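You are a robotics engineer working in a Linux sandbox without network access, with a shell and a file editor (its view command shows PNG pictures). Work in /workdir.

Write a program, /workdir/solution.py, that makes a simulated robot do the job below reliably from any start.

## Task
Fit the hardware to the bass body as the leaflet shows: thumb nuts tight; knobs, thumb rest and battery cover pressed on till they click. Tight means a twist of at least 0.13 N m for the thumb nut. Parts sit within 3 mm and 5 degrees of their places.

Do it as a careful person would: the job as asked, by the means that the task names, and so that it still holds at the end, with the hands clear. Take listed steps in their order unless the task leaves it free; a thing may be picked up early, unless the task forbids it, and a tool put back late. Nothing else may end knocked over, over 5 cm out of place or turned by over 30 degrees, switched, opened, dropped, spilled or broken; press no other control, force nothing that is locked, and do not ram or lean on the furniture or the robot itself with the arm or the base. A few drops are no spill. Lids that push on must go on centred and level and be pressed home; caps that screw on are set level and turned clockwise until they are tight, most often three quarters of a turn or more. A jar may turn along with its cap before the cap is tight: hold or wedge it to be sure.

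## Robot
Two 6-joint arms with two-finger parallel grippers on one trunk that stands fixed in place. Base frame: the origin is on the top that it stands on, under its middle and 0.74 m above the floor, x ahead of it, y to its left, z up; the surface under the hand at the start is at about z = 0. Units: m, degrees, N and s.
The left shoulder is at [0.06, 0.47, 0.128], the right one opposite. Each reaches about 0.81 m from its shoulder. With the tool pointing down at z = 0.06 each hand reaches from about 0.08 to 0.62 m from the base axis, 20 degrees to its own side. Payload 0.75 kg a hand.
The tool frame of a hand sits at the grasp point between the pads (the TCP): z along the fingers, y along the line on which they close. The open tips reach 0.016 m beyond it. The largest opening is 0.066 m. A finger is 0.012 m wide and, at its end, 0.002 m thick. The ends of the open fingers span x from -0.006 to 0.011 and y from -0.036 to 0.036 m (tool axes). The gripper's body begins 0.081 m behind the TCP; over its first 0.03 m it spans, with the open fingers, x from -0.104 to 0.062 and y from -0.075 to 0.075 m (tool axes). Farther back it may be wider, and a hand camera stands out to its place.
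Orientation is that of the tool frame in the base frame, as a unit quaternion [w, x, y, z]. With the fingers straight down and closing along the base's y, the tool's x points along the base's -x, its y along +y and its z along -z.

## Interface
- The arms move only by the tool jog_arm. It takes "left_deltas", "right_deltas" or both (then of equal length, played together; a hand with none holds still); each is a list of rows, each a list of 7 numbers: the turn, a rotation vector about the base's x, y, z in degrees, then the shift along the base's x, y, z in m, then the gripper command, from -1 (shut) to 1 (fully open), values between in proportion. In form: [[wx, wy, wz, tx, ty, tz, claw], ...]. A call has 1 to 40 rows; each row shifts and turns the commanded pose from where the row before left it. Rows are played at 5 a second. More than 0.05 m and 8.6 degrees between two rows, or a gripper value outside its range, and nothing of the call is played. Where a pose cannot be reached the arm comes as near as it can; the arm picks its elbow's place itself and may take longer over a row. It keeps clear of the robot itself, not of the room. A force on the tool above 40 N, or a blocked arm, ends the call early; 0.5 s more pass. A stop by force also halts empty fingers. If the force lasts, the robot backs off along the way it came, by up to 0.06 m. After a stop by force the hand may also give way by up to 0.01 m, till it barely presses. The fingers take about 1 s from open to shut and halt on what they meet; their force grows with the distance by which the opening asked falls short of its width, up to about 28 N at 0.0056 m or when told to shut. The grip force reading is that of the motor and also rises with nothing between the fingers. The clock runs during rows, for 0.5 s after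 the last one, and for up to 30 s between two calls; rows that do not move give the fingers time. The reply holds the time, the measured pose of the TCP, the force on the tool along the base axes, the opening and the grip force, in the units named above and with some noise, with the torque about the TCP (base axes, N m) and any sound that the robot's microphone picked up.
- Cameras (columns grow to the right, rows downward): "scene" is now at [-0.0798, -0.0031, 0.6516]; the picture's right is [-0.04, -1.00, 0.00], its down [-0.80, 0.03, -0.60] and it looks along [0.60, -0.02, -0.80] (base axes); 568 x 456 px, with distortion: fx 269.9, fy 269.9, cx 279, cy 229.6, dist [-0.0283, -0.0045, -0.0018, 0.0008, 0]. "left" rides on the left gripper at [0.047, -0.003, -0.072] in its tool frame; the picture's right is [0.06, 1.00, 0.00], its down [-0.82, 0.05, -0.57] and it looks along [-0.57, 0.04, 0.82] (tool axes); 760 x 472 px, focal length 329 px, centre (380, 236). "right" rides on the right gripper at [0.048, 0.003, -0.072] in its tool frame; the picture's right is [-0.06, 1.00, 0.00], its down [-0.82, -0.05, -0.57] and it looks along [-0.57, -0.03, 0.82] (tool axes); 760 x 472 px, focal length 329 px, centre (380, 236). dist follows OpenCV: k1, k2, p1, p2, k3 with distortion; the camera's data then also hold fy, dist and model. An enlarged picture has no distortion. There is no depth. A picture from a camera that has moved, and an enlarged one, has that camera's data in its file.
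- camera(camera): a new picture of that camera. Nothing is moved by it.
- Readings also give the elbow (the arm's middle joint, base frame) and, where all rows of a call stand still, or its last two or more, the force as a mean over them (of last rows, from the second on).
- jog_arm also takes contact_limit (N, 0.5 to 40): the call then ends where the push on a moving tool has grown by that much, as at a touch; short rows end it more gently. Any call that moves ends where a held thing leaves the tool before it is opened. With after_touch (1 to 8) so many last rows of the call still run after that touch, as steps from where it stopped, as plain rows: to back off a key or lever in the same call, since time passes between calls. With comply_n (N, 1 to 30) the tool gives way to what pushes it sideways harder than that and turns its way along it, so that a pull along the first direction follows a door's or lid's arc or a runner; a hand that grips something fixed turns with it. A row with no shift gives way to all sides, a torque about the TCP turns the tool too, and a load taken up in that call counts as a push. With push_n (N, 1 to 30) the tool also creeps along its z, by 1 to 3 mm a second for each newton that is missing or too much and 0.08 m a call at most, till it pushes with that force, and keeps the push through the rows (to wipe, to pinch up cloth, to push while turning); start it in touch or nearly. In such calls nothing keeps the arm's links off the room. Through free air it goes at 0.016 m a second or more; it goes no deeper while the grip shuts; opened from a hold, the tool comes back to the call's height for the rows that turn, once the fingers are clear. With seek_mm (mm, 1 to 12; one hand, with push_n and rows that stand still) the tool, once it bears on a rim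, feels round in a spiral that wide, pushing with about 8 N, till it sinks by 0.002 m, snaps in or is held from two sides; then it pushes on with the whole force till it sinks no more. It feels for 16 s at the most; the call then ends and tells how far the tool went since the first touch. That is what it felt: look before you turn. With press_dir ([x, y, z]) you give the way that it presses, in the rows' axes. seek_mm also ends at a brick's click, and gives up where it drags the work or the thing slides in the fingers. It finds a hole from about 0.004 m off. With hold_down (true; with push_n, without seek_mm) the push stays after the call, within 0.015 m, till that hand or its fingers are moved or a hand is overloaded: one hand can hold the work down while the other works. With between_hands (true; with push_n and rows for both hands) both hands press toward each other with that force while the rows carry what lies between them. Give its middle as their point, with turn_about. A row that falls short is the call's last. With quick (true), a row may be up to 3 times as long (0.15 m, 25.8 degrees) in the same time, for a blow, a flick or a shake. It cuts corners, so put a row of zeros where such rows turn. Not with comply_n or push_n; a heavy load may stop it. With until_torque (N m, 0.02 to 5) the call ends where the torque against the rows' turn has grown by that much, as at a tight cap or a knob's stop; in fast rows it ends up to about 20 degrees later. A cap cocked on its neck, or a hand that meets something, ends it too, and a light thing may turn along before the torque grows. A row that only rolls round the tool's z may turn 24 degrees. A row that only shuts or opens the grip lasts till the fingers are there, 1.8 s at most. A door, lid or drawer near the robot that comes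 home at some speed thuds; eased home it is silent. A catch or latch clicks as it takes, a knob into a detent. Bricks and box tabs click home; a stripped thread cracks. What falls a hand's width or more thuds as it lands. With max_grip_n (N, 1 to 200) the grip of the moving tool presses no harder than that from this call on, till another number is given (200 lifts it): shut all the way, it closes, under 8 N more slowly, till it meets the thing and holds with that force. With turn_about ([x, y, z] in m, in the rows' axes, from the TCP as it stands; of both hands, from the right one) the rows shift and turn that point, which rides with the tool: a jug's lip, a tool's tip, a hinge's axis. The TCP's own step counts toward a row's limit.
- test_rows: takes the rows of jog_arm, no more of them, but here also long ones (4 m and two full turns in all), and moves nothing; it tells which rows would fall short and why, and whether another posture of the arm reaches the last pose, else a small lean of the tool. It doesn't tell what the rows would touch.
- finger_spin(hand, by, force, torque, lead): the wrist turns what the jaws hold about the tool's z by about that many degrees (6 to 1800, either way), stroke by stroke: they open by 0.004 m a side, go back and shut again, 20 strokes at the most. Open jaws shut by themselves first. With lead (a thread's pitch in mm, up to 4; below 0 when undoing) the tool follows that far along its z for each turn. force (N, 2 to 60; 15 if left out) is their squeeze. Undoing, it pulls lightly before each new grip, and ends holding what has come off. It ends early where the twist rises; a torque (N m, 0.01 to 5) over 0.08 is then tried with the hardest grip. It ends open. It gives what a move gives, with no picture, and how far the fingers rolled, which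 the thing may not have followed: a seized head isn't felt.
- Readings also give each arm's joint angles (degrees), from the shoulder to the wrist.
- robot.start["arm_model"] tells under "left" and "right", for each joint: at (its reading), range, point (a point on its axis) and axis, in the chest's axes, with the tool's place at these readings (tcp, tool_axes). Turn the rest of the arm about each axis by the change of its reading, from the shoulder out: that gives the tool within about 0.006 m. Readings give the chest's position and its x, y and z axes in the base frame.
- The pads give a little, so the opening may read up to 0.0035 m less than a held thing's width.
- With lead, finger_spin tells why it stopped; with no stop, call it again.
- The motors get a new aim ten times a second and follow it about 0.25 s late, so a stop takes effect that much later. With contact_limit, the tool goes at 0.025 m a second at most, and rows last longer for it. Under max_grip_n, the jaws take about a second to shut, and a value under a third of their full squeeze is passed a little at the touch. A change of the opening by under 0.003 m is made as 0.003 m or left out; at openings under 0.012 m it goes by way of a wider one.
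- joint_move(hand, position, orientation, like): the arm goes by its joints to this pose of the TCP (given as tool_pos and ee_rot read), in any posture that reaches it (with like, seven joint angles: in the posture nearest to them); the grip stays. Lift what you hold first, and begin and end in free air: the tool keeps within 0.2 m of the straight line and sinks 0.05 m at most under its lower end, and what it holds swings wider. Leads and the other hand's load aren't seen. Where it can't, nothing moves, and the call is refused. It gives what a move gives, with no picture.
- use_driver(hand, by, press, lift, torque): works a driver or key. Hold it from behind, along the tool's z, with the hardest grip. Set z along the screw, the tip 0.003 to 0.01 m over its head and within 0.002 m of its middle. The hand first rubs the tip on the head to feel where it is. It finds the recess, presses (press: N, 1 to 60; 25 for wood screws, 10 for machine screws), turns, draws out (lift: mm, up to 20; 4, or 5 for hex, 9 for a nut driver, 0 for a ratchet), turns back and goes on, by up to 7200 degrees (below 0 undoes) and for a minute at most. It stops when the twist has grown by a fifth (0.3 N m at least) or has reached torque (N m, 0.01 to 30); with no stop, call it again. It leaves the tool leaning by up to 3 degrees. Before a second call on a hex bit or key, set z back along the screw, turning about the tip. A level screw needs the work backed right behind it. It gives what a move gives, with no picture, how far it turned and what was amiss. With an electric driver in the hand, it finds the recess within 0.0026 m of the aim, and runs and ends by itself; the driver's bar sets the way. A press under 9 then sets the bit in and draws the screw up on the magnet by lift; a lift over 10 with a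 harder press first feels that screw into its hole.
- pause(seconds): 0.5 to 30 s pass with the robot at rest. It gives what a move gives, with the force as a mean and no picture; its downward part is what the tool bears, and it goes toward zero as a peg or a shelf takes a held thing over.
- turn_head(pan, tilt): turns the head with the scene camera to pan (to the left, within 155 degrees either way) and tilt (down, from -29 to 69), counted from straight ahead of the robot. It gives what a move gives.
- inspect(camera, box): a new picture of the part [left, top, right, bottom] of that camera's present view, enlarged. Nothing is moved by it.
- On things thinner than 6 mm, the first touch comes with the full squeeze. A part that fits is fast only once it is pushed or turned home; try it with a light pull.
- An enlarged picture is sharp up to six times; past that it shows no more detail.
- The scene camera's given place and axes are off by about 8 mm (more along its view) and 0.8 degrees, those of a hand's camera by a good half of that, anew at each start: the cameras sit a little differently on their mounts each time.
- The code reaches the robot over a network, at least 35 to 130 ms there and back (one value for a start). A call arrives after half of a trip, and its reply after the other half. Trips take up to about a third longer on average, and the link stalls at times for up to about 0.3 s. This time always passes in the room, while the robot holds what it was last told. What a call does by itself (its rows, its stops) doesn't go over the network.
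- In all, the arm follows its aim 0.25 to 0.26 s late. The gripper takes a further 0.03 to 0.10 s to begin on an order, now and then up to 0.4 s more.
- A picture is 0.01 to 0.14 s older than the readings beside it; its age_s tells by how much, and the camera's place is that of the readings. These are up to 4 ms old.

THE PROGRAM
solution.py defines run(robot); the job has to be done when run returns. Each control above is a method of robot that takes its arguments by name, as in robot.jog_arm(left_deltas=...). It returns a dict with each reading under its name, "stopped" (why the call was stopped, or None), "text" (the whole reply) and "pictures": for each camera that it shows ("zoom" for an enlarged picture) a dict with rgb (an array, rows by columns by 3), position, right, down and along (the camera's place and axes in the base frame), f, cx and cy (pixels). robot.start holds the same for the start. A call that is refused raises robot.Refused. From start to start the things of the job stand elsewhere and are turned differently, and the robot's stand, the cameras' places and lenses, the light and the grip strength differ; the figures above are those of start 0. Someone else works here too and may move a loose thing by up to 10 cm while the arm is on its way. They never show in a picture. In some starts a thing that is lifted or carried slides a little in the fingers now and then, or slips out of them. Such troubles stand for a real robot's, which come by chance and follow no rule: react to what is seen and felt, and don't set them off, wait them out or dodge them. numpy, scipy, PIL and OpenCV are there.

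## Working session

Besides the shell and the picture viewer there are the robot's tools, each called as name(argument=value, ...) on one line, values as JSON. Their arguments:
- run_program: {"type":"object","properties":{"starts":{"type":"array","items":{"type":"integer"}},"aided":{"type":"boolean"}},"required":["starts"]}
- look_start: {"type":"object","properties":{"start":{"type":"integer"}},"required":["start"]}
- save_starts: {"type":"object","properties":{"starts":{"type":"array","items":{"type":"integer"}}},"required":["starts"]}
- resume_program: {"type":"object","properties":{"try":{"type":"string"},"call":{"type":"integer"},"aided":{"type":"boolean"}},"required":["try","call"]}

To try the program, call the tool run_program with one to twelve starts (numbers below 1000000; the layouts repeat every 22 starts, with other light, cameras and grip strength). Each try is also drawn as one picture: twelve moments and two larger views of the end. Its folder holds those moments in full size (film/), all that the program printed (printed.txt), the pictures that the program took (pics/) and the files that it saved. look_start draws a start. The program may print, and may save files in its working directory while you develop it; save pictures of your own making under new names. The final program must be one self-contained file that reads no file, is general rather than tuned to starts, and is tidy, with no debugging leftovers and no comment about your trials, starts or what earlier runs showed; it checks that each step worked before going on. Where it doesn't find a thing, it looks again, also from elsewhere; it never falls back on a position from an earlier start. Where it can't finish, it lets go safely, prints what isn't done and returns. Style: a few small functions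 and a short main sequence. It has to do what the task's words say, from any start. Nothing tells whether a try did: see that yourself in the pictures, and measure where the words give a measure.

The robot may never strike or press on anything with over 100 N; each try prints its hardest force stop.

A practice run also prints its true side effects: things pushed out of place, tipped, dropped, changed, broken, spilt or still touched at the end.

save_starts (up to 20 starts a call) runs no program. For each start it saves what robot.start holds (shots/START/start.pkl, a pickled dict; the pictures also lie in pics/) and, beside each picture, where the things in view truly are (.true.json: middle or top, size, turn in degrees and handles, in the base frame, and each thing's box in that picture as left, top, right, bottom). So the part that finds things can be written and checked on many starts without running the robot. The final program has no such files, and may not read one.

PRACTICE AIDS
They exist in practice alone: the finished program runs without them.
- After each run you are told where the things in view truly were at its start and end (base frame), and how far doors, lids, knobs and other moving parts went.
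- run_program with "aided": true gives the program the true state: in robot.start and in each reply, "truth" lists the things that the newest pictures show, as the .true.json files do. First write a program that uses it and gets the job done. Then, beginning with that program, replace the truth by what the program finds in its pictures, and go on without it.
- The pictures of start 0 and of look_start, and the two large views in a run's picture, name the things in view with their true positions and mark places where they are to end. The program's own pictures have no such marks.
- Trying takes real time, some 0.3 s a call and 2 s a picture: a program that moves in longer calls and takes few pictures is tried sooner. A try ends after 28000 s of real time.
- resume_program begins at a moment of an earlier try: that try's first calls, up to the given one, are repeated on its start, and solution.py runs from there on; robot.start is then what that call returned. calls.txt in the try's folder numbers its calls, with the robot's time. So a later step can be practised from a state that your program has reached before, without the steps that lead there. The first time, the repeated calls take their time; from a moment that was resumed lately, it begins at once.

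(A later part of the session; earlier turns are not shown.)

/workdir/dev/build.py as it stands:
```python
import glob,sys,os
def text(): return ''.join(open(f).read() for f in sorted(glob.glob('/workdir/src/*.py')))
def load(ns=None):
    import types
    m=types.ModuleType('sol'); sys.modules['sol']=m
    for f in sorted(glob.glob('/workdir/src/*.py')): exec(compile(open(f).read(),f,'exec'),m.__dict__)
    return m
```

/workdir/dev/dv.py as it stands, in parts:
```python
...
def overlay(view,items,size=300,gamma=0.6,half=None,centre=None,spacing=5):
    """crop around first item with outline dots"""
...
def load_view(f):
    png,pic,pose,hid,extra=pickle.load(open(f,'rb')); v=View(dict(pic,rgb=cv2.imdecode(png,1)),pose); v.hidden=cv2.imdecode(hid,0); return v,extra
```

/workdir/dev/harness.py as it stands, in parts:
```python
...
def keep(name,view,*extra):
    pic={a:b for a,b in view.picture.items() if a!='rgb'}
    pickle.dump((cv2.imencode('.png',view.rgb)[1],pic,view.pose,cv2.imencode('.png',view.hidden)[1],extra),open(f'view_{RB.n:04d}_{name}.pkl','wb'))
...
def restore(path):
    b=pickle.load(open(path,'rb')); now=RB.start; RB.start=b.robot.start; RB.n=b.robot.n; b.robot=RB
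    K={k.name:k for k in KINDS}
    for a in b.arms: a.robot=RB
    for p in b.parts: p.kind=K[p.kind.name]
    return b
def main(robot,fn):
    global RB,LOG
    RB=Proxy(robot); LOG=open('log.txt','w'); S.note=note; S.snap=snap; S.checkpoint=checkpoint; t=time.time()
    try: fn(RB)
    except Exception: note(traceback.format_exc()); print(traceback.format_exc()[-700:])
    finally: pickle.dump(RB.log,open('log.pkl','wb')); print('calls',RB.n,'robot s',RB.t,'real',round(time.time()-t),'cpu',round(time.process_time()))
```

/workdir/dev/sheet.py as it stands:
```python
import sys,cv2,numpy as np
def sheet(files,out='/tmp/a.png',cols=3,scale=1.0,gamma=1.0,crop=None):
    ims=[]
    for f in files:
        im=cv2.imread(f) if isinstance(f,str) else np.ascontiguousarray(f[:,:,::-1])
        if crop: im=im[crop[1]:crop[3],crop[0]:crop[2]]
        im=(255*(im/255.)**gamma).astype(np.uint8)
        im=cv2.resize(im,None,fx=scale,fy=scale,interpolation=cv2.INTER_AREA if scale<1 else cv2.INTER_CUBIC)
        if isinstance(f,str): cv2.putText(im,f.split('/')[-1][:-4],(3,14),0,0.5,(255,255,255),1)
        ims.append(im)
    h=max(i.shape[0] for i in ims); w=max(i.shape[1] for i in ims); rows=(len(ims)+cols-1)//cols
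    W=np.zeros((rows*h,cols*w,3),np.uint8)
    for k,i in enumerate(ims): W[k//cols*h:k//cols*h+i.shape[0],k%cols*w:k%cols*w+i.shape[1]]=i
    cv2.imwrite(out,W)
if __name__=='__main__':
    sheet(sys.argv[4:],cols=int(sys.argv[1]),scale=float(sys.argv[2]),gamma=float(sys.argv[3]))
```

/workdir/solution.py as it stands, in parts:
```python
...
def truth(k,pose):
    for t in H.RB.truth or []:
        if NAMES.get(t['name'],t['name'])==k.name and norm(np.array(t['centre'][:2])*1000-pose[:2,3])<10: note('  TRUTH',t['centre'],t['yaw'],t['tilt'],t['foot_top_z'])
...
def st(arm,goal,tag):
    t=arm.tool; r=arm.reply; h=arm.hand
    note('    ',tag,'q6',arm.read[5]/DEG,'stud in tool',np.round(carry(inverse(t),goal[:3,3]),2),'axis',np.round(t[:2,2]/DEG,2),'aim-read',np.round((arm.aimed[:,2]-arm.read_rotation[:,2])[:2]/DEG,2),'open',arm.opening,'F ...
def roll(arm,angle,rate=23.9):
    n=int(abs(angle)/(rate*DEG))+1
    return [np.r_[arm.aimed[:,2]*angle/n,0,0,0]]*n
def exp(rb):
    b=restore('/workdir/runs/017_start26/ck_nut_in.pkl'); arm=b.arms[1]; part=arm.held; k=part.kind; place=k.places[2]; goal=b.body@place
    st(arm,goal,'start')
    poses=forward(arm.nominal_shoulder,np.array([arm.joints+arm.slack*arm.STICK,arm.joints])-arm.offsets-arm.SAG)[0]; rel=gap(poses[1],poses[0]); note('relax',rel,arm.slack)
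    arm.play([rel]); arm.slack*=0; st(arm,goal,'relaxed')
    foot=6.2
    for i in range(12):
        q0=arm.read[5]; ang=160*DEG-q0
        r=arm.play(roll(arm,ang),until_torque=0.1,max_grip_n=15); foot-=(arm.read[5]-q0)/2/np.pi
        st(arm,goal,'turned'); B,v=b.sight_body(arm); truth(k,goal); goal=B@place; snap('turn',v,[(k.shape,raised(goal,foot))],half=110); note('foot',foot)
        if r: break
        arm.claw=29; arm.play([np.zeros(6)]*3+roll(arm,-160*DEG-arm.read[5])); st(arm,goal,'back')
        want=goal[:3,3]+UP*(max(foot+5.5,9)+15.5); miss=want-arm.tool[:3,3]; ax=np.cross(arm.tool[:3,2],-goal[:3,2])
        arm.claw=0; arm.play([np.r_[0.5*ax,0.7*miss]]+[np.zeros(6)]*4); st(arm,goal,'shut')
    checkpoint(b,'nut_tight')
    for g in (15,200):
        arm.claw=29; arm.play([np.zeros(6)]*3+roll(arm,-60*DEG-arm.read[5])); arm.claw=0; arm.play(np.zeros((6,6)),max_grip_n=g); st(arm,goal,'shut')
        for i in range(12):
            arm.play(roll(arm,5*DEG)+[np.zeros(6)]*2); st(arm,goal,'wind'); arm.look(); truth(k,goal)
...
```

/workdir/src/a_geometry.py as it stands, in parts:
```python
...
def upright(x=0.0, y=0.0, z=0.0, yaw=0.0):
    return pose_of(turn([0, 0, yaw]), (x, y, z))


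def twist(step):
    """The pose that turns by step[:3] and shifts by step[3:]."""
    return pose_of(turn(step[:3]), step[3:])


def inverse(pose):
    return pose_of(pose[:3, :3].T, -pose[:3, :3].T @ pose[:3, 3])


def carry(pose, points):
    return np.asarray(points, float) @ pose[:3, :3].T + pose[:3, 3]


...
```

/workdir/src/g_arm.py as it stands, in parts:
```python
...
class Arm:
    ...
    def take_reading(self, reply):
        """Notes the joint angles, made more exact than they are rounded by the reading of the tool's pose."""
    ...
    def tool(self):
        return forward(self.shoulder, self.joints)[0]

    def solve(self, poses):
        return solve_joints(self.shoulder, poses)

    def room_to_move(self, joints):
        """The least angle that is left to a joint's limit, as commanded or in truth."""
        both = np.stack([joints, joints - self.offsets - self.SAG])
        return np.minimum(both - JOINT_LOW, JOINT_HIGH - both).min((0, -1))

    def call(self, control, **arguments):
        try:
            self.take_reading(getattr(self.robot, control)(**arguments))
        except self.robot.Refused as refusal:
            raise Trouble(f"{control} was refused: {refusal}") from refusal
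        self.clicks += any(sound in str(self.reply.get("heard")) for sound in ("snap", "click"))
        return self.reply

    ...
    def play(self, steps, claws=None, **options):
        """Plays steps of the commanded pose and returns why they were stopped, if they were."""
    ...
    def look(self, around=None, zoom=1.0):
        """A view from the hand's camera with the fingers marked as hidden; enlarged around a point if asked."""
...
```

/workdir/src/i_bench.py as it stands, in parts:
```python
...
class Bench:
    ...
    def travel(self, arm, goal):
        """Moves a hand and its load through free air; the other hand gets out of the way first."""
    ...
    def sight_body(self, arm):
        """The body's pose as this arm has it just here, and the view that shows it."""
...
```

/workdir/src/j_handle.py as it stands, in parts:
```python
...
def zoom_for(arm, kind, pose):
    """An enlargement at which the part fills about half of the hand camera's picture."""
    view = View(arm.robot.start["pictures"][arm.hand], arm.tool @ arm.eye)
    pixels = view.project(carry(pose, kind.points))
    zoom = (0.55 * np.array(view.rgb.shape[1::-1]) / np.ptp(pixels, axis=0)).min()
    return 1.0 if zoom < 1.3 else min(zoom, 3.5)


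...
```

resume_program(try="017_start26", call=19, aided=true)

```text
start 26: the program ran to its end; ended at 28 s after 3 calls; force stops 0; side effects: none; picture: runs/018_start26/film.png
truly, at the start (base frame, m): bass body middle [0.298, -0.005, 0.028], turned -3.0 degrees; pickup middle [0.541, 0.418, 0.014], turned 111.0 degrees; pickup middle [0.308, 0.289, 0.014], turned -135.0 degrees; preamp module middle [0.349, 0.202, 0.009], turned -163.0 degrees; block battery middle [0.282, 0.438, 0.009], turned -114.0 degrees; bridge plate middle [0.457, -0.282, 0.006], turned 92.0 degrees; saddle middle [0.353, -0.48, 0.009], turned 75.0 degrees; saddle middle [0.151, -0.222, 0.009], turned -117.0 degrees; saddle middle [0.206, -0.242, 0.009], turned -85.0 degrees; saddle middle [0.535, -0.353, 0.009], turned 13.0 degrees; control plate middle [0.227, -0.413, 0.016], turned -109.0 degrees; battery cover middle [0.607, 0.256, 0.006], turned -82.0 degrees; thumb rest middle [0.151, 0.249, 0.008], turned -159.0 degrees; dome knob middle [0.414, 0.358, 0.009], turned -59.0 degrees; dome knob middle [0.552, 0.321, 0.009], turned -28.0 degrees; dome knob middle [0.4, 0.45, 0.009], turned -120.0 degrees
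truly, at the end (base frame, m): bass body middle [0.298, -0.005, 0.028], turned -3.0 degrees; pickup middle [0.541, 0.418, 0.014], turned 111.0 degrees; pickup middle [0.308, 0.289, 0.014], turned -135.0 degrees; preamp module middle [0.349, 0.202, 0.009], turned -163.0 degrees; block battery middle [0.282, 0.438, 0.009], turned -114.0 degrees; bridge plate middle [0.457, -0.282, 0.006], turned 92.0 degrees; saddle middle [0.353, -0.48, 0.009], turned 75.0 degrees; saddle middle [0.151, -0.222, 0.009], turned -117.0 degrees; saddle middle [0.206, -0.242, 0.009], turned -85.0 degrees; saddle middle [0.535, -0.353, 0.009], turned 13.0 degrees; control plate middle [0.227, -0.413, 0.016], turned -109.0 degrees; thumb rest middle [0.151, 0.249, 0.008], turned -159.0 degrees; dome knob middle [0.414, 0.358, 0.009], turned -59.0 degrees; dome knob middle [0.4, 0.45, 0.009], turned -120.0 degrees; thumb nut middle [0.462, -0.569, 0.008], turned -31.0 degrees; thumb nut middle [0.338, -0.372, 0.008], turned 85.0 degrees
Traceback (most recent call last):
  File "/workdir/dev/harness.py", line 44, in main
    try: fn(RB)
         ~~^^^^
  File "solution.py", line 27, in exp
    st(arm,goal,'turned'); B,v=b.sight_body(arm); truth(k,goal); goal=B@place; snap('turn',v,[(k.shape,raised(goal,foot))],half=110); note('foot',foot)
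                               ~~~~~~~~~~~~^^^^^
  File "/workdir/src/i_bench.py", line 105, in sight_body
    raise Trouble("the body is not where it was")
sol.Trouble: the body is not where it was

calls 194 robot s 28.3 real 3 cpu 1
```

```bash
cd /workdir; sed -n '188,194p' runs/017_start26/calls.txt | cut -c1-150
```

```text
188 393.9 s jog_arm
189 395.5 s jog_arm
190 395.5 s camera
191 395.8 s inspect
192 397.9 s jog_arm
193 397.9 s camera
194 399.4 s jog_arm
```

resume_program(try="017_start26", call=191, aided=true)

```text
start 26: the program ran to its end; ended at 507 s after 83 calls; force stops 0; side effects: none; picture: runs/019_start26/film.png
truly, at the start (base frame, m): bass body middle [0.298, -0.005, 0.028], turned -3.0 degrees; pickup middle [0.541, 0.418, 0.014], turned 111.0 degrees; pickup middle [0.308, 0.289, 0.014], turned -135.0 degrees; preamp module middle [0.349, 0.202, 0.009], turned -163.0 degrees; block battery middle [0.282, 0.438, 0.009], turned -114.0 degrees; bridge plate middle [0.457, -0.282, 0.006], turned 92.0 degrees; saddle middle [0.353, -0.48, 0.009], turned 75.0 degrees; saddle middle [0.151, -0.222, 0.009], turned -117.0 degrees; saddle middle [0.206, -0.242, 0.009], turned -85.0 degrees; saddle middle [0.535, -0.353, 0.009], turned 13.0 degrees; control plate middle [0.227, -0.413, 0.016], turned -109.0 degrees; battery cover middle [0.607, 0.256, 0.006], turned -82.0 degrees; thumb rest middle [0.151, 0.249, 0.008], turned -159.0 degrees; dome knob middle [0.414, 0.358, 0.009], turned -59.0 degrees; dome knob middle [0.552, 0.321, 0.009], turned -28.0 degrees; dome knob middle [0.4, 0.45, 0.009], turned -120.0 degrees
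truly, at the end (base frame, m): bass body middle [0.3, -0.001, 0.028], turned -2.0 degrees; pickup middle [0.351, 0.002, 0.04], turned -2.0 degrees; pickup middle [0.266, 0.004, 0.04], turned 178.0 degrees; block battery middle [0.368, 0.099, 0.027], turned -2.0 degrees; bridge plate middle [0.443, -0.001, 0.046], turned -2.0 degrees; saddle middle [0.353, -0.48, 0.009], turned 75.0 degrees; saddle middle [0.151, -0.222, 0.009], turned -117.0 degrees; saddle middle [0.206, -0.242, 0.009], turned -85.0 degrees; saddle middle [0.535, -0.353, 0.009], turned 13.0 degrees; control plate middle [0.385, -0.1, 0.044], turned 178.0 degrees; battery cover middle [0.607, 0.256, 0.006], turned -82.0 degrees; thumb rest middle [0.151, 0.249, 0.008], turned -159.0 degrees; dome knob middle [0.414, 0.358, 0.009], turned -59.0 degrees; dome knob middle [0.552, 0.321, 0.009], turned -28.0 degrees; dome knob middle [0.4, 0.45, 0.009], turned -120.0 degrees; thumb nut middle [0.441, -0.059, 0.053], turned -114.0 degrees
calls 274 robot s 507.1 real 173 cpu 3
```

```bash
cd /workdir; cut -c1-200 runs/019_start26/log.txt | grep -v ' body ' | sed 's/aim-read [^]]*]//' 
```

```text
191 0s      start q6 51.43 stud in tool [-0.28  0.46 29.16] axis [0.23 0.08]  open 19.80 F [-0.7, -1.4, 10.2] T [-0.03, 0.1, 0.04] g 32.80
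191 0s relax [ 0.78 -0.49 -0.02] [1.58 0.51 8.32] [57.3 57.3 57.3] [-1. -1.  1.]
192 397s      relaxed q6 51.43 stud in tool [-0.44  0.54 29.13] axis [0.23 0.09]  open 19.80 F [-3.5, -4.1, 4.0] T [-0.15, 0.05, 0.01] g 33.60
193 398s      turned q6 159.50 stud in tool [-0.2  -0.34 28.81] axis [0.41 0.28]  open 20.20 F [2.0, 0.6, 2.3] T [-0.17, 0.15, 0.03] g 17.10
194 398s   TRUTH [0.439, -0.065, 0.059] 157.00 0 [0.051, 0.067]
194 398s foot 5.90
195 403s      back q6 -158.70 stud in tool [-0.02  1.15 26.16] axis [0.37 0.35]  open 29.10 F [-2.4, -2.7, -1.7] T [0.04, -0.02, 0.0] g 0.00
196 404s      shut q6 -159.30 stud in tool [ 0.25  0.43 28.27] axis [0.24 0.27]  open 20.20 F [-5.6, -6.9, 0.3] T [0.08, -0.05, 0.02] g 15.90
197 408s      turned q6 158.59 stud in tool [ 0.28  0.59 27.98] axis [0.08 0.07]  open 19.50 F [-8.5, -9.6, 0.5] T [0.06, -0.14, 0.03] g 14.10
198 408s   TRUTH [0.439, -0.065, 0.058] -148.00 0 [0.05, 0.066]
198 408s foot 5.02
199 412s      back q6 -158.28 stud in tool [ 0.04  0.6  26.76] axis [0.15 0.15]  open 29.40 F [-6.6, -7.7, -1.2] T [0.15, -0.1, -0.02] g 0.10
200 414s      shut q6 -158.81 stud in tool [-0.19  0.75 27.52] axis [0.17 0.17]  open 19.50 F [-2.4, -2.0, 0.0] T [0.04, -0.04, 0.03] g 15.60
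201 417s      turned q6 159.11 stud in tool [-0.15  0.73 26.82] axis [-0.13 -0.15]  open 19.50 F [-0.5, 0.3, -0.3] T [-0.1, 0.17, -0.02] g 15.90
202 417s   TRUTH [0.439, -0.065, 0.057] -109.00 0 [0.049, 0.065]
202 417s foot 4.13
203 422s      back q6 -159.01 stud in tool [ 1.65  0.59 22.89] axis [-0.37 -0.27]  open 29.40 F [-4.0, -3.6, -2.6] T [0.17, -0.1, 0.02] g 0.00
204 423s      shut q6 -159.09 stud in tool [ 0.66  0.63 25.7 ] axis [-0.2  -0.18]  open 19.50 F [2.1, 1.3, 1.8] T [-0.23, 0.19, -0.03] g 14.90
205 427s      turned q6 159.19 stud in tool [ 0.    0.78 24.99] axis [-0.1  -0.14]  open 19.20 F [-5.5, -4.3, 0.0] T [0.08, -0.16, 0.08] g 15.00
206 427s   TRUTH [0.439, -0.065, 0.056] -75.00 0 [0.048, 0.064]
206 427s foot 3.25
207 431s      back q6 -158.72 stud in tool [-1.21 -0.59 28.  ] axis [ 0.3 -0.1]  open 29.40 F [-0.3, -0.5, -0.4] T [-0.08, 0.03, -0.02] g 0.10
208 433s      shut q6 -159.07 stud in tool [-1.27  0.51 27.57] axis [0.16 0.23]  open 19.50 F [4.7, 5.4, 6.1] T [-0.14, 0.18, 0.04] g 15.90
209 436s      turned q6 158.93 stud in tool [-1.78  0.55 25.72] axis [0.05 0.35]  open 19.20 F [-3.5, -5.0, -0.5] T [0.09, -0.03, 0.04] g 16.20
210 436s   TRUTH [0.439, -0.064, 0.055] -37.00 0 [0.047, 0.063]
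210 436s foot 2.37
211 441s      back q6 -158.17 stud in tool [ 0.5  -0.25 24.11] axis [ 0.03 -0.1 ]  open 29.40 F [-2.0, -1.1, -1.2] T [0.03, -0.1, 0.01] g 0.10
212 443s      shut q6 -158.99 stud in tool [ 0.86  0.35 24.26] axis [-0.19 -0.04]  open 19.80 F [0.4, 0.8, 0.5] T [-0.21, 0.02, 0.05] g 15.60
213 446s      turned q6 159.20 stud in tool [ 0.17  0.89 23.27] axis [-0.14 -0.12]  open 19.50 F [-6.9, -8.2, -1.5] T [0.13, -0.23, 0.02] g 15.10
214 446s   TRUTH [0.439, -0.065, 0.054] 0.00 0 [0.046, 0.062]
214 446s foot 1.48
215 451s      back q6 -158.29 stud in tool [-0.18 -0.12 23.35] axis [-0.07 -0.05]  open 29.40 F [0.0, -0.5, -0.6] T [0.06, -0.01, 0.02] g 0.20
216 452s      shut q6 -158.98 stud in tool [ 0.61  0.07 23.87] axis [-0.11 -0.07]  open 19.80 F [7.2, 8.0, 6.3] T [-0.14, 0.22, 0.02] g 12.30
217 456s      turned q6 158.99 stud in tool [ 0.31  0.3  23.12] axis [ 0.04 -0.12]  open 19.80 F [-0.8, -1.5, -0.4] T [0.1, -0.04, 0.03] g 12.80
218 456s   TRUTH [0.439, -0.065, 0.053] 41.00 0 [0.045, 0.061]
218 456s foot 0.60
219 460s      back q6 -158.35 stud in tool [ 0.84  0.18 23.49] axis [ 0.03 -0.26]  open 29.10 F [1.4, 0.0, 0.0] T [-0.14, 0.11, -0.03] g 0.00
220 462s      shut q6 -159.18 stud in tool [ 0.95  0.93 23.68] axis [-0.17 -0.04]  open 20.20 F [-5.4, -5.5, -0.3] T [0.14, -0.23, -0.01] g 11.90
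221 465s    > jog_arm stopped in row 9 (right hand): the torque grew by the amount asked; the commanded pose is now the measured one {'stopped in row 9 (right hand)': 'the torque grew by the amount as
221 465s      turned q6 21.41 stud in tool [-2.37 -0.38 23.39] axis [-0.44 -0.37]  open 19.50 F [-5.5, -5.7, -0.5] T [0.11, -0.06, -0.1] g 15.60
222 465s   TRUTH [0.439, -0.065, 0.053] -112.00 0 [0.045, 0.061]
222 465s foot 0.10
222 465s CK nut_tight
224 470s      shut q6 -61.08 stud in tool [-0.69 -0.66 29.11] axis [-2.11  0.29]  open 19.50 F [-4.8, -6.8, -0.2] T [0.14, -0.1, -0.02] g 12.40
225 471s      wind q6 -56.55 stud in tool [-0.75 -0.56 28.99] axis [-2.07  0.31]  open 19.50 F [1.9, 1.7, 6.7] T [-0.08, 0.14, 0.06] g 12.30
226 471s   TRUTH [0.439, -0.065, 0.053] -112.00 0 [0.045, 0.061]
227 472s      wind q6 -52.21 stud in tool [-0.84 -0.53 28.9 ] axis [-2.1   0.32]  open 19.20 F [1.2, 0.8, 5.9] T [0.05, 0.05, 0.16] g 16.40
228 472s   TRUTH [0.439, -0.065, 0.053] -112.00 0 [0.045, 0.061]
229 474s      wind q6 -46.70 stud in tool [-1.54 -0.31 28.18] axis [-2.07  0.17]  open 19.80 F [-3.3, -4.7, 1.8] T [0.07, -0.03, 0.1] g 17.90
230 474s   TRUTH [0.439, -0.065, 0.053] -112.00 0 [0.045, 0.061]
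231 475s      wind q6 -41.89 stud in tool [-2.36 -0.25 27.59] axis [-2.07  0.12]  open 19.80 F [4.0, 3.1, 8.3] T [-0.2, 0.14, 0.15] g 17.80
232 475s   TRUTH [0.439, -0.065, 0.053] -113.00 0 [0.045, 0.061]
233 477s      wind q6 -36.40 stud in tool [-3.28 -0.32 26.53] axis [-2.    0.05]  open 19.80 F [-1.6, -2.4, 3.6] T [-0.07, 0.02, 0.04] g 15.30
234 477s   TRUTH [0.439, -0.065, 0.053] -113.00 0 [0.045, 0.061]
235 478s      wind q6 -31.47 stud in tool [-4.15 -0.28 25.67] axis [-2.08 -0.15]  open 19.50 F [-1.7, -2.3, 4.1] T [-0.11, 0.15, 0.07] g 13.90
236 478s   TRUTH [0.439, -0.065, 0.053] -113.00 0 [0.045, 0.061]
237 479s      wind q6 -26.68 stud in tool [-4.67 -0.08 25.13] axis [-2.09 -0.29]  open 19.20 F [2.2, 0.3, 8.4] T [-0.25, 0.24, 0.12] g 14.00
238 479s   TRUTH [0.439, -0.064, 0.053] -113.00 0 [0.045, 0.061]
239 481s      wind q6 -21.72 stud in tool [-5.15  0.27 24.87] axis [-2.02 -0.39]  open 19.20 F [2.4, 0.3, 9.4] T [-0.25, 0.27, 0.16] g 13.20
240 481s   TRUTH [0.439, -0.064, 0.053] -113.00 0 [0.045, 0.061]
241 482s      wind q6 -16.26 stud in tool [-4.83  0.55 24.94] axis [-1.87 -0.49]  open 18.20 F [-3.5, -4.6, 3.0] T [-0.23, 0.16, 0.02] g 14.90
242 482s   TRUTH [0.44, -0.063, 0.053] -113.00 0 [0.045, 0.061]
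243 484s      wind q6 -11.47 stud in tool [-4.64  0.17 24.7 ] axis [-1.85 -0.49]  open 17.90 F [-1.3, -2.0, 6.2] T [-0.16, 0.3, 0.12] g 13.40
244 484s   TRUTH [0.44, -0.063, 0.053] -115.00 0 [0.045, 0.061]
245 486s      wind q6 -6.07 stud in tool [-4.24  0.08 24.39] axis [-1.5  -0.38]  open 17.00 F [1.8, 2.1, 8.4] T [-0.2, 0.31, 0.08] g 15.00
246 486s   TRUTH [0.441, -0.062, 0.053] -115.00 0 [0.045, 0.061]
247 487s      wind q6 -1.18 stud in tool [-4.53  0.1  24.56] axis [-1.46 -0.4 ]  open 16.30 F [-0.9, -0.7, 7.0] T [-0.22, 0.3, 0.09] g 12.60
248 487s   TRUTH [0.441, -0.061, 0.053] -115.00 0 [0.045, 0.061]
250 492s    > jog_arm stopped in row 6 (right hand): the held thing left the tool; the commanded pose is now the measured one {'stopped in row 6 (right hand)': 'the held thing left the tool; the comma
250 492s      shut q6 -60.19 stud in tool [-9.15  3.   30.12] axis [-1.86 -0.3 ]  open 0.00 F [-6.8, -7.4, -2.4] T [0.17, -0.13, 0.04] g 23.10
251 493s      wind q6 -55.69 stud in tool [-8.71  3.88 29.1 ] axis [-1.82 -0.23]  open 0.00 F [5.1, 4.8, 1.5] T [-0.13, 0.14, 0.04] g 22.70
252 493s   TRUTH [0.441, -0.059, 0.053] -114.00 0 [0.045, 0.061]
253 494s      wind q6 -50.65 stud in tool [-8.96  4.79 29.15] axis [-1.75 -0.38]  open 0.00 F [0.2, -1.3, 0.6] T [-0.05, 0.04, -0.02] g 23.80
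254 494s   TRUTH [0.441, -0.059, 0.053] -114.00 0 [0.045, 0.061]
255 496s      wind q6 -45.45 stud in tool [-8.33  5.65 29.19] axis [-1.62 -0.48]  open 0.00 F [-1.6, -2.7, -0.5] T [-0.02, 0.05, 0.0] g 23.20
256 496s   TRUTH [0.441, -0.059, 0.053] -114.00 0 [0.045, 0.061]
257 497s      wind q6 -40.27 stud in tool [-7.82  6.97 29.69] axis [-1.39 -0.53]  open 0.00 F [4.9, 5.1, 2.2] T [-0.16, 0.08, 0.03] g 23.40
258 497s   TRUTH [0.441, -0.059, 0.053] -114.00 0 [0.045, 0.061]
259 498s      wind q6 -35.06 stud in tool [-7.27  7.65 29.62] axis [-1.12 -0.85]  open 0.00 F [-4.1, -4.0, -0.9] T [0.13, -0.08, 0.01] g 23.80
260 498s   TRUTH [0.441, -0.059, 0.053] -114.00 0 [0.045, 0.061]
261 499s      wind q6 -29.97 stud in tool [-6.84  7.28 30.67] axis [-1.37 -0.85]  open 0.00 F [-6.1, -6.7, -1.6] T [0.13, -0.08, 0.02] g 23.10
262 499s   TRUTH [0.441, -0.059, 0.053] -114.00 0 [0.045, 0.061]
263 501s      wind q6 -25.18 stud in tool [-6.5   8.81 30.74] axis [-1.16 -1.03]  open 0.00 F [-4.8, -4.8, -1.8] T [0.07, -0.01, 0.02] g 23.50
264 501s   TRUTH [0.441, -0.059, 0.053] -114.00 0 [0.045, 0.061]
265 502s      wind q6 -20.19 stud in tool [-5.95  8.65 30.86] axis [-1.3  -1.06]  open 0.00 F [-6.8, -6.5, -1.5] T [0.14, -0.09, 0.06] g 23.50
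266 502s   TRUTH [0.441, -0.059, 0.053] -114.00 0 [0.045, 0.061]
267 503s      wind q6 -15.01 stud in tool [-4.98 10.42 32.52] axis [-0.97 -1.22]  open 0.00 F [-7.0, -7.6, -1.9] T [0.17, -0.12, 0.03] g 23.20
268 503s   TRUTH [0.441, -0.059, 0.053] -114.00 0 [0.045, 0.061]
269 504s      wind q6 -10.06 stud in tool [-3.74 10.57 34.32] axis [-0.91 -1.18]  open 0.00 F [-2.4, -2.8, 0.3] T [-0.04, 0.06, 0.03] g 23.40
270 504s   TRUTH [0.441, -0.059, 0.053] -114.00 0 [0.045, 0.061]
271 506s      wind q6 -5.30 stud in tool [-2.79 10.92 34.12] axis [-0.89 -1.19]  open 0.00 F [-2.6, -3.9, -0.5] T [0.06, 0.01, 0.01] g 23.10
272 506s   TRUTH [0.441, -0.059, 0.053] -114.00 0 [0.045, 0.061]
273 507s      wind q6 -0.17 stud in tool [-1.68 11.58 34.05] axis [-0.8  -1.28]  open 0.00 F [-4.4, -6.4, 0.0] T [0.09, -0.05, 0.03] g 23.30
274 507s   TRUTH [0.441, -0.059, 0.053] -114.00 0 [0.045, 0.061]
```

```bash
cd /workdir; python3 - <<'P'
import pickle
L=pickle.load(open('runs/019_start26/log.pkl','rb'))
for i,(n,k,r) in enumerate(L):
    if 220<=i+192<=224 and n!='camera': print(i+192,n,len(k.get('right_deltas',[])),k.get('right_deltas')[-1],'\n',' | '.join(l for l in r['text'].split('\n') if not l.startswith(('left','chest','head'))))
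P
python3 - <<'P'
s=open('/workdir/solution.py').read()
i=s.index('def exp(rb)')
s=s[:i]+'''def exp(rb):
    b=restore('/workdir/runs/019_start26/ck_nut_tight.pkl'); arm=b.arms[1]; part=arm.held; k=part.kind; place=k.places[2]; goal=b.body@place
    st(arm,goal,'start')
    arm.play(np.zeros((5,6))); st(arm,goal,'rest')
    for tq in (0.2,0.35):
        r=arm.call('finger_spin',hand=arm.hand,by=120,force=15,torque=tq,lead=1.0); st(arm,goal,'spun'); B,v=b.sight_body(arm); truth(k,goal); goal=B@place
    arm.claw=29
    for i in range(2):
        arm.play(np.zeros((5,6))); st(arm,goal,'open')
        want=goal[:3,3]+UP*(9+15.5); miss=want-arm.tool[:3,3]; arm.play([np.r_[0,0,0,0.7*miss]]+[np.zeros(6)]*2); st(arm,goal,'corr')
    arm.claw=0; arm.play(np.zeros((6,6)),max_grip_n=200); st(arm,goal,'shut')
    for i in range(8):
        arm.play(roll(arm,3*DEG)+[np.zeros(6)]*2); st(arm,goal,'wind')
    arm.look(); truth(k,goal)
def run(robot): H.main(robot,exp)
'''
open('/workdir/solution.py','w').write(s)
P
```

```text
220 jog_arm 5 [0.0, 0.0, 0.0, 0.0, 0.0, 0.0, -1.0] 
 time: 461.9 | right_tool_pos: [0.4416, -0.061, 0.0667] | right_ee_rot: [0.029, 0.97, 0.242, 0.024] | right_contact_force: [-5.4, -5.5, -0.3] | right_mean force: [-4.69, -4.78, -0.37] | right_ft_torque: [0.14, -0.23, -0.01] | right_grip_width: 0.0202 | right_gripper_force: 11.9 | right_joint angles: [48.5, 46.7, 0.0, 48.0, -4.3, 84.9, -159.2] | right_elbow: [0.232, -0.2759, 0.2901] | right joints allow a turn about the tool's z of: [330.0, -10.0]
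221 jog_arm 14 [1.8675734219713176, -0.4507879785419075, -22.717458016972987, 0.0, 0.0, 0.0, -1.0] 
 time: 464.9 | right_tool_pos: [0.4408, -0.0619, 0.0664] | right_ee_rot: [0.021, -0.237, 0.971, -0.032] | right_contact_force: [-5.5, -5.7, -0.5] | right_ft_torque: [0.11, -0.06, -0.1] | right_grip_width: 0.0195 | right_gripper_force: 15.6 | right_joint angles: [48.5, 46.7, 0.0, 48.0, -4.3, 85.4, 21.4] | right_elbow: [0.232, -0.2759, 0.2901] | right joints allow a turn about the tool's z of: [150.0, -190.0] | stopped in row 9 (right hand): the torque grew by the amount asked; the commanded pose is now the measured one
223 jog_arm 7 [-1.138229091030407, 1.061736841123806, 20.293739742840522, 0.0, 0.0, 0.0, -0.12121212121212122] 
 time: 467.5 | right_tool_pos: [0.4409, -0.0614, 0.0723] | right_ee_rot: [0.01, 0.812, -0.583, 0.023] | right_contact_force: [-8.6, -8.9, -1.3] | right_ft_torque: [0.1, -0.16, -0.04] | right_grip_width: 0.0294 | right_gripper_force: 0.0 | right_joint angles: [48.0, 47.6, 0.0, 45.2, -2.7, 88.1, -60.6] | right_elbow: [0.235, -0.2749, 0.2861] | right joints allow a turn about the tool's z of: [230.0, -110.0]
224 jog_arm 6 [0.0, 0.0, 0.0, 0.0, 0.0, 0.0, -1.0] 
 time: 469.9 | right_tool_pos: [0.4425, -0.0618, 0.0718] | right_ee_rot: [0.009, 0.814, -0.581, 0.022] | right_contact_force: [-4.8, -6.8, -0.2] | right_mean force: [-5.57, -6.28, -0.13] | right_ft_torque: [0.14, -0.1, -0.02] | right_grip_width: 0.0195 | right_gripper_force: 12.4 | right_joint angles: [47.8, 47.8, 0.0, 44.8, -2.7, 88.1, -61.1] | right_elbow: [0.2359, -0.2761, 0.285] | right joints allow a turn about the tool's z of: [230.0, -110.0]
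```

resume_program(try="019_start26", call=222, aided=true)

```text
start 26: the program ran to its end; ended at 537 s after 19 calls; force stops 0; side effects: bk nut0 is still touched; picture: runs/020_start26/film.png
truly, at the start (base frame, m): bass body middle [0.298, -0.005, 0.028], turned -3.0 degrees; pickup middle [0.541, 0.418, 0.014], turned 111.0 degrees; pickup middle [0.308, 0.289, 0.014], turned -135.0 degrees; preamp module middle [0.349, 0.202, 0.009], turned -163.0 degrees; block battery middle [0.282, 0.438, 0.009], turned -114.0 degrees; bridge plate middle [0.457, -0.282, 0.006], turned 92.0 degrees; saddle middle [0.353, -0.48, 0.009], turned 75.0 degrees; saddle middle [0.151, -0.222, 0.009], turned -117.0 degrees; saddle middle [0.206, -0.242, 0.009], turned -85.0 degrees; saddle middle [0.535, -0.353, 0.009], turned 13.0 degrees; control plate middle [0.227, -0.413, 0.016], turned -109.0 degrees; battery cover middle [0.607, 0.256, 0.006], turned -82.0 degrees; thumb rest middle [0.151, 0.249, 0.008], turned -159.0 degrees; dome knob middle [0.414, 0.358, 0.009], turned -59.0 degrees; dome knob middle [0.552, 0.321, 0.009], turned -28.0 degrees; dome knob middle [0.4, 0.45, 0.009], turned -120.0 degrees
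truly, at the end (base frame, m): bass body middle [0.296, -0.009, 0.028], turned -5.0 degrees; pickup middle [0.347, -0.009, 0.04], turned -6.0 degrees; pickup middle [0.263, -0.002, 0.04], turned 175.0 degrees; block battery middle [0.37, 0.087, 0.027], turned -5.0 degrees; bridge plate middle [0.439, -0.017, 0.046], turned -5.0 degrees; saddle middle [0.353, -0.48, 0.009], turned 75.0 degrees; saddle middle [0.151, -0.222, 0.009], turned -117.0 degrees; saddle middle [0.206, -0.242, 0.009], turned -85.0 degrees; saddle middle [0.535, -0.353, 0.009], turned 13.0 degrees; control plate middle [0.376, -0.113, 0.044], turned 175.0 degrees; battery cover middle [0.607, 0.256, 0.006], turned -82.0 degrees; thumb rest middle [0.151, 0.249, 0.008], turned -159.0 degrees; dome knob middle [0.414, 0.358, 0.009], turned -59.0 degrees; dome knob middle [0.552, 0.321, 0.009], turned -28.0 degrees; dome knob middle [0.4, 0.45, 0.009], turned -120.0 degrees; thumb nut middle [0.433, -0.076, 0.053], turned -122.0 degrees
calls 241 robot s 537.4 real 84 cpu 1
```

```bash
cd /workdir; cut -c1-260 runs/020_start26/log.txt | grep -v ' body '
```

```text
222 0s      start q6 21.41 stud in tool [-1.73  0.67 24.51] axis [-0.44 -0.37] aim-read [0. 0.] open 19.50 F [-5.5, -5.7, -0.5] T [0.11, -0.06, -0.1] g 15.60
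223 467s      rest q6 21.27 stud in tool [-1.97  0.51 24.6 ] axis [-0.46 -0.4 ] aim-read [-0.01 -0.01] open 19.50 F [-4.5, -5.6, -0.1] T [0.13, -0.09, 0.02] g 15.30
224 495s    > finger_spin the twist at the wrist rose to the torque asked for {'fingers rolled': 49.0, 'strokes': 3}
224 495s      spun q6 94.73 stud in tool [ 0.82  1.65 27.39] axis [-0.72 -0.18] aim-read [ 0.27 -0.24] open 50.90 F [-4.5, -4.5, -1.7] T [0.12, -0.1, 0.01] g 0.00
225 495s   TRUTH [0.439, -0.066, 0.053] -118.00 0 [0.045, 0.061]
226 520s    > finger_spin the grip shut on nothing {'fingers rolled': 37.0, 'strokes': 1}
226 520s      spun q6 170.20 stud in tool [-4.07  6.41 26.77] axis [-0.31  0.51] aim-read [-0.08 -0.9 ] open 0.00 F [1.1, 1.1, 1.4] T [0.01, 0.06, -0.04] g 17.70
228 522s      open q6 170.20 stud in tool [-13.66   7.5   26.68] axis [-0.36  0.46] aim-read [-0.08 -0.9 ] open 29.10 F [3.4, 4.4, 1.2] T [-0.1, 0.14, -0.01] g 0.10
229 523s      corr q6 169.81 stud in tool [-6.56  5.63 21.45] axis [-0.54  0.46] aim-read [ 0.17 -0.89] open 29.10 F [8.4, 10.6, 3.8] T [-0.02, 0.16, -0.06] g 0.70
230 525s      open q6 169.81 stud in tool [-6.36  5.53 21.45] axis [-0.51  0.48] aim-read [ 0.17 -0.89] open 29.10 F [8.1, 9.9, 4.7] T [-0.03, 0.13, -0.05] g 0.00
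231 526s      corr q6 169.49 stud in tool [-2.1   2.97 21.59] axis [-0.71  0.37] aim-read [ 0.37 -0.78] open 29.10 F [8.2, 10.6, 3.9] T [-0.03, 0.13, -0.01] g 0.70
232 528s      shut q6 169.29 stud in tool [-1.55  1.03 21.7 ] axis [-0.56  0.24] aim-read [ 0.16 -0.64] open 18.90 F [5.4, 8.2, 0.0] T [-0.14, 0.08, 0.04] g 33.10
233 529s      wind q6 171.11 stud in tool [-1.33  1.12 21.66] axis [-0.47  0.37] aim-read [ 0.15 -0.75] open 19.20 F [7.5, 10.2, 2.7] T [-0.14, 0.08, 0.19] g 32.90
234 531s      wind q6 173.93 stud in tool [-1.39  1.1  21.63] axis [-0.31  0.42] aim-read [-0.   -0.77] open 19.20 F [9.2, 11.2, 3.3] T [-0.12, 0.1, 0.24] g 32.80
235 531s    > jog_arm None {'right hand out of reach, approached as far as the arm can': 'row 1 (row 1: joint 6 at its end (1 is at the shoulder); short by 0.001 m and 3.0 degrees)'}
235 531s      wind q6 174.33 stud in tool [-0.9   1.13 21.74] axis [-0.41  0.33] aim-read [ 0.11 -0.71] open 19.20 F [-3.0, -2.9, 0.2] T [0.25, -0.26, 0.21] g 32.80
236 533s      wind q6 174.53 stud in tool [-0.32  0.98 21.81] axis [-0.68  0.38] aim-read [ 0.42 -0.8 ] open 19.20 F [-3.0, 0.3, -0.1] T [0.02, -0.28, 0.19] g 33.20
237 534s      wind q6 174.61 stud in tool [-0.3   1.01 21.87] axis [-0.84  0.54] aim-read [ 0.48 -0.9 ] open 19.20 F [-2.5, 1.5, -0.2] T [-0.12, -0.3, 0.19] g 33.00
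238 535s      wind q6 174.70 stud in tool [ 0.06  1.   21.91] axis [-1.06  0.48] aim-read [ 0.74 -0.9 ] open 19.20 F [-4.8, -0.4, -0.6] T [-0.17, -0.25, 0.14] g 33.20
239 536s      wind q6 174.72 stud in tool [ 0.03  1.02 21.95] axis [-1.14  0.57] aim-read [ 0.79 -1.  ] open 19.20 F [-5.7, -1.4, 0.2] T [-0.06, -0.34, 0.21] g 33.20
240 537s      wind q6 174.75 stud in tool [ 0.22  1.07 21.93] axis [-1.72  1.07] aim-read [ 1.36 -1.34] open 19.20 F [-4.9, 0.1, -0.5] T [-0.09, -0.3, 0.14] g 32.80
241 537s   TRUTH [0.433, -0.076, 0.053] -122.00 0 [0.045, 0.061]
```

```bash
cd /workdir
cat > solution.py <<'P'
import sys; sys.path.insert(0,'/workdir/dev')
import harness as H
from harness import *
def exp(rb):
    b=restore('/workdir/runs/015_start26/ck_thumb_nut.pkl')
    for a in b.arms: a.clicks=0; a.take_reading(a.reply); a.aimed=a.read_rotation; a.call('pause',seconds=0.5); a.claw=66; a.held=None
    b.working=b.arms[0]
    knob=[p for p in b.parts if p.kind.name=='knob'][0]; knob.pose=upright(305,-27.8,40)
    get=lambda n:[p for p in b.parts if p.kind.name==n][0]
    for arm,part,dist in ((b.arms[0],get('battery'),150),(b.arms[1],knob,150),(b.arms[1],get('control plate'),170)):
        bearing=np.arctan2(*(b.body[:2,3]-arm.shoulder[:2])[::-1])
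        for roll,out in ((-120,0),(-60,15),(0,-10),(0,25),(60,15),(120,0)):
            tool=upright(yaw=bearing)@twist(np.r_[0,-out*DEG,0,0,0,0])@upright(yaw=roll*DEG)@FINGERS_DOWN
            tool[:3,3]=carry(part.pose,(0,0,10))-carry(tool@arm.eye,(0,-0.15*dist,dist))
            if arm.room_to_move(arm.solve(tool))<0.02: continue
            b.travel(arm,tool)
            try: B,v=b.sight_body(arm)
            except Trouble: continue
            rel=part.place if part.place is not None else inverse(B)@part.pose
            z=zoom_for(arm,part.kind,B@rel)
            if z>1: v=arm.look(carry(B@rel,(0,0,8)),z)
            v.pose=inverse(B)@v.pose; H.keep(part.kind.name.replace(' ','_'),v,rel)
def run(robot): H.main(robot,exp)
P
```

```text
(no output)
```

resume_program(try="015_start26", call=213)

```text
start 26: the program ran to its end; ended at 631 s after 51 calls; force stops 0; side effects: none; picture: runs/021_start26/film.png
truly, at the start (base frame, m): bass body middle [0.298, -0.005, 0.028], turned -3.0 degrees; pickup middle [0.541, 0.418, 0.014], turned 111.0 degrees; pickup middle [0.308, 0.289, 0.014], turned -135.0 degrees; preamp module middle [0.349, 0.202, 0.009], turned -163.0 degrees; block battery middle [0.282, 0.438, 0.009], turned -114.0 degrees; bridge plate middle [0.457, -0.282, 0.006], turned 92.0 degrees; saddle middle [0.353, -0.48, 0.009], turned 75.0 degrees; saddle middle [0.151, -0.222, 0.009], turned -117.0 degrees; saddle middle [0.206, -0.242, 0.009], turned -85.0 degrees; saddle middle [0.535, -0.353, 0.009], turned 13.0 degrees; control plate middle [0.227, -0.413, 0.016], turned -109.0 degrees; battery cover middle [0.607, 0.256, 0.006], turned -82.0 degrees; thumb rest middle [0.151, 0.249, 0.008], turned -159.0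 degrees; dome knob middle [0.414, 0.358, 0.009], turned -59.0 degrees; dome knob middle [0.552, 0.321, 0.009], turned -28.0 degrees; dome knob middle [0.4, 0.45, 0.009], turned -120.0 degrees
truly, at the end (base frame, m): bass body middle [0.298, -0.004, 0.028], turned -3.0 degrees; pickup middle [0.35, -0.003, 0.04], turned -3.0 degrees; pickup middle [0.265, 0.002, 0.04], turned 177.0 degrees; block battery middle [0.369, 0.094, 0.027], turned -3.0 degrees; bridge plate middle [0.442, -0.007, 0.046], turned -3.0 degrees; saddle middle [0.353, -0.48, 0.009], turned 75.0 degrees; saddle middle [0.151, -0.222, 0.009], turned -117.0 degrees; saddle middle [0.206, -0.242, 0.009], turned -85.0 degrees; saddle middle [0.535, -0.353, 0.009], turned 13.0 degrees; control plate middle [0.382, -0.105, 0.044], turned 177.0 degrees; battery cover middle [0.607, 0.256, 0.006], turned -82.0 degrees; thumb rest middle [0.151, 0.249, 0.008], turned -159.0 degrees; dome knob middle [0.414, 0.358, 0.009], turned -59.0 degrees; dome knob middle [0.552, 0.321, 0.009], turned -28.0 degrees; dome knob middle [0.309, -0.026, 0.049], turned -119.0 degrees; thumb nut middle [0.31, -0.102, 0.058], turned 57.0 degrees
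calls 248 robot s 630.5 real 58 cpu 8
```

```bash
cd /workdir; cut -c1-160 runs/021_start26/log.txt; cat > /tmp/v.py <<'P'
import sys; sys.path.insert(0,'/workdir/dev')
from dv import *
ims=[]
for f in sorted(glob.glob('/workdir/runs/021_start26/view_*.pkl')):
    v,e=load_view(f); n=f.split('/')[-1][10:-4].replace('_',' ')
    ims.append(overlay(v,[(SHAPES[n],e[0])],300))
sheet(ims,cols=6)
P
python3 /tmp/v.py
```

```text
201 567s   body 299 [-0.04  0.05 -0.22] [-0.49  0.04  0.06]
204 570s   body 312 [-0.11 -0.01  0.01] [-0.49  0.15 -0.01]
207 573s   body 204 [-0.02 -0.15 -0.  ] [-0.11 -0.33 -0.4 ]
210 576s   body 321 [ 0.   -0.05  0.06] [-0.42 -0.2  -0.7 ]
213 580s   body 367 [ 0.04 -0.01 -0.03] [ 0.1   0.08 -0.34]
216 583s   body 299 [ 0.02  0.11 -0.04] [ 0.51 -0.27 -0.06]
220 592s   body 258 [ 0.02 -0.18  0.03] [ 0.61 -0.35  0.17]
223 595s   body 259 [ 0.02 -0.03 -0.06] [-0.65 -0.06  0.33]
226 598s   body 362 [0.07 0.06 0.06] [-0.38  0.08  0.5 ]
229 602s   body 255 [-0.07 -0.01 -0.16] [ 0.31 -0.71  0.33]
232 605s   body 409 [-0.15  0.05  0.06] [-0.3  -0.31  0.21]
235 608s   body 261 [-0.16 -0.02  0.09] [0.92 0.16 0.49]
238 616s   body 199 [ 0.08 -0.21 -0.02] [-0.04  1.2   0.7 ]
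240 619s   body 313 [ 0.   -0.07 -0.1 ] [-0.1  0.3  1.2]
242 622s   body 350 [0.01 0.   0.06] [-0.88 -0.76  1.1 ]
244 625s   body 196 [-0.13 -0.07 -0.1 ] [ 0.63 -0.74  0.56]
246 628s   body 375 [-0.13 -0.04  0.04] [-0.    0.23  0.88]
248 630s   body 266 [-0.18 -0.06  0.1 ] [ 0.16 -0.25  0.63]
```

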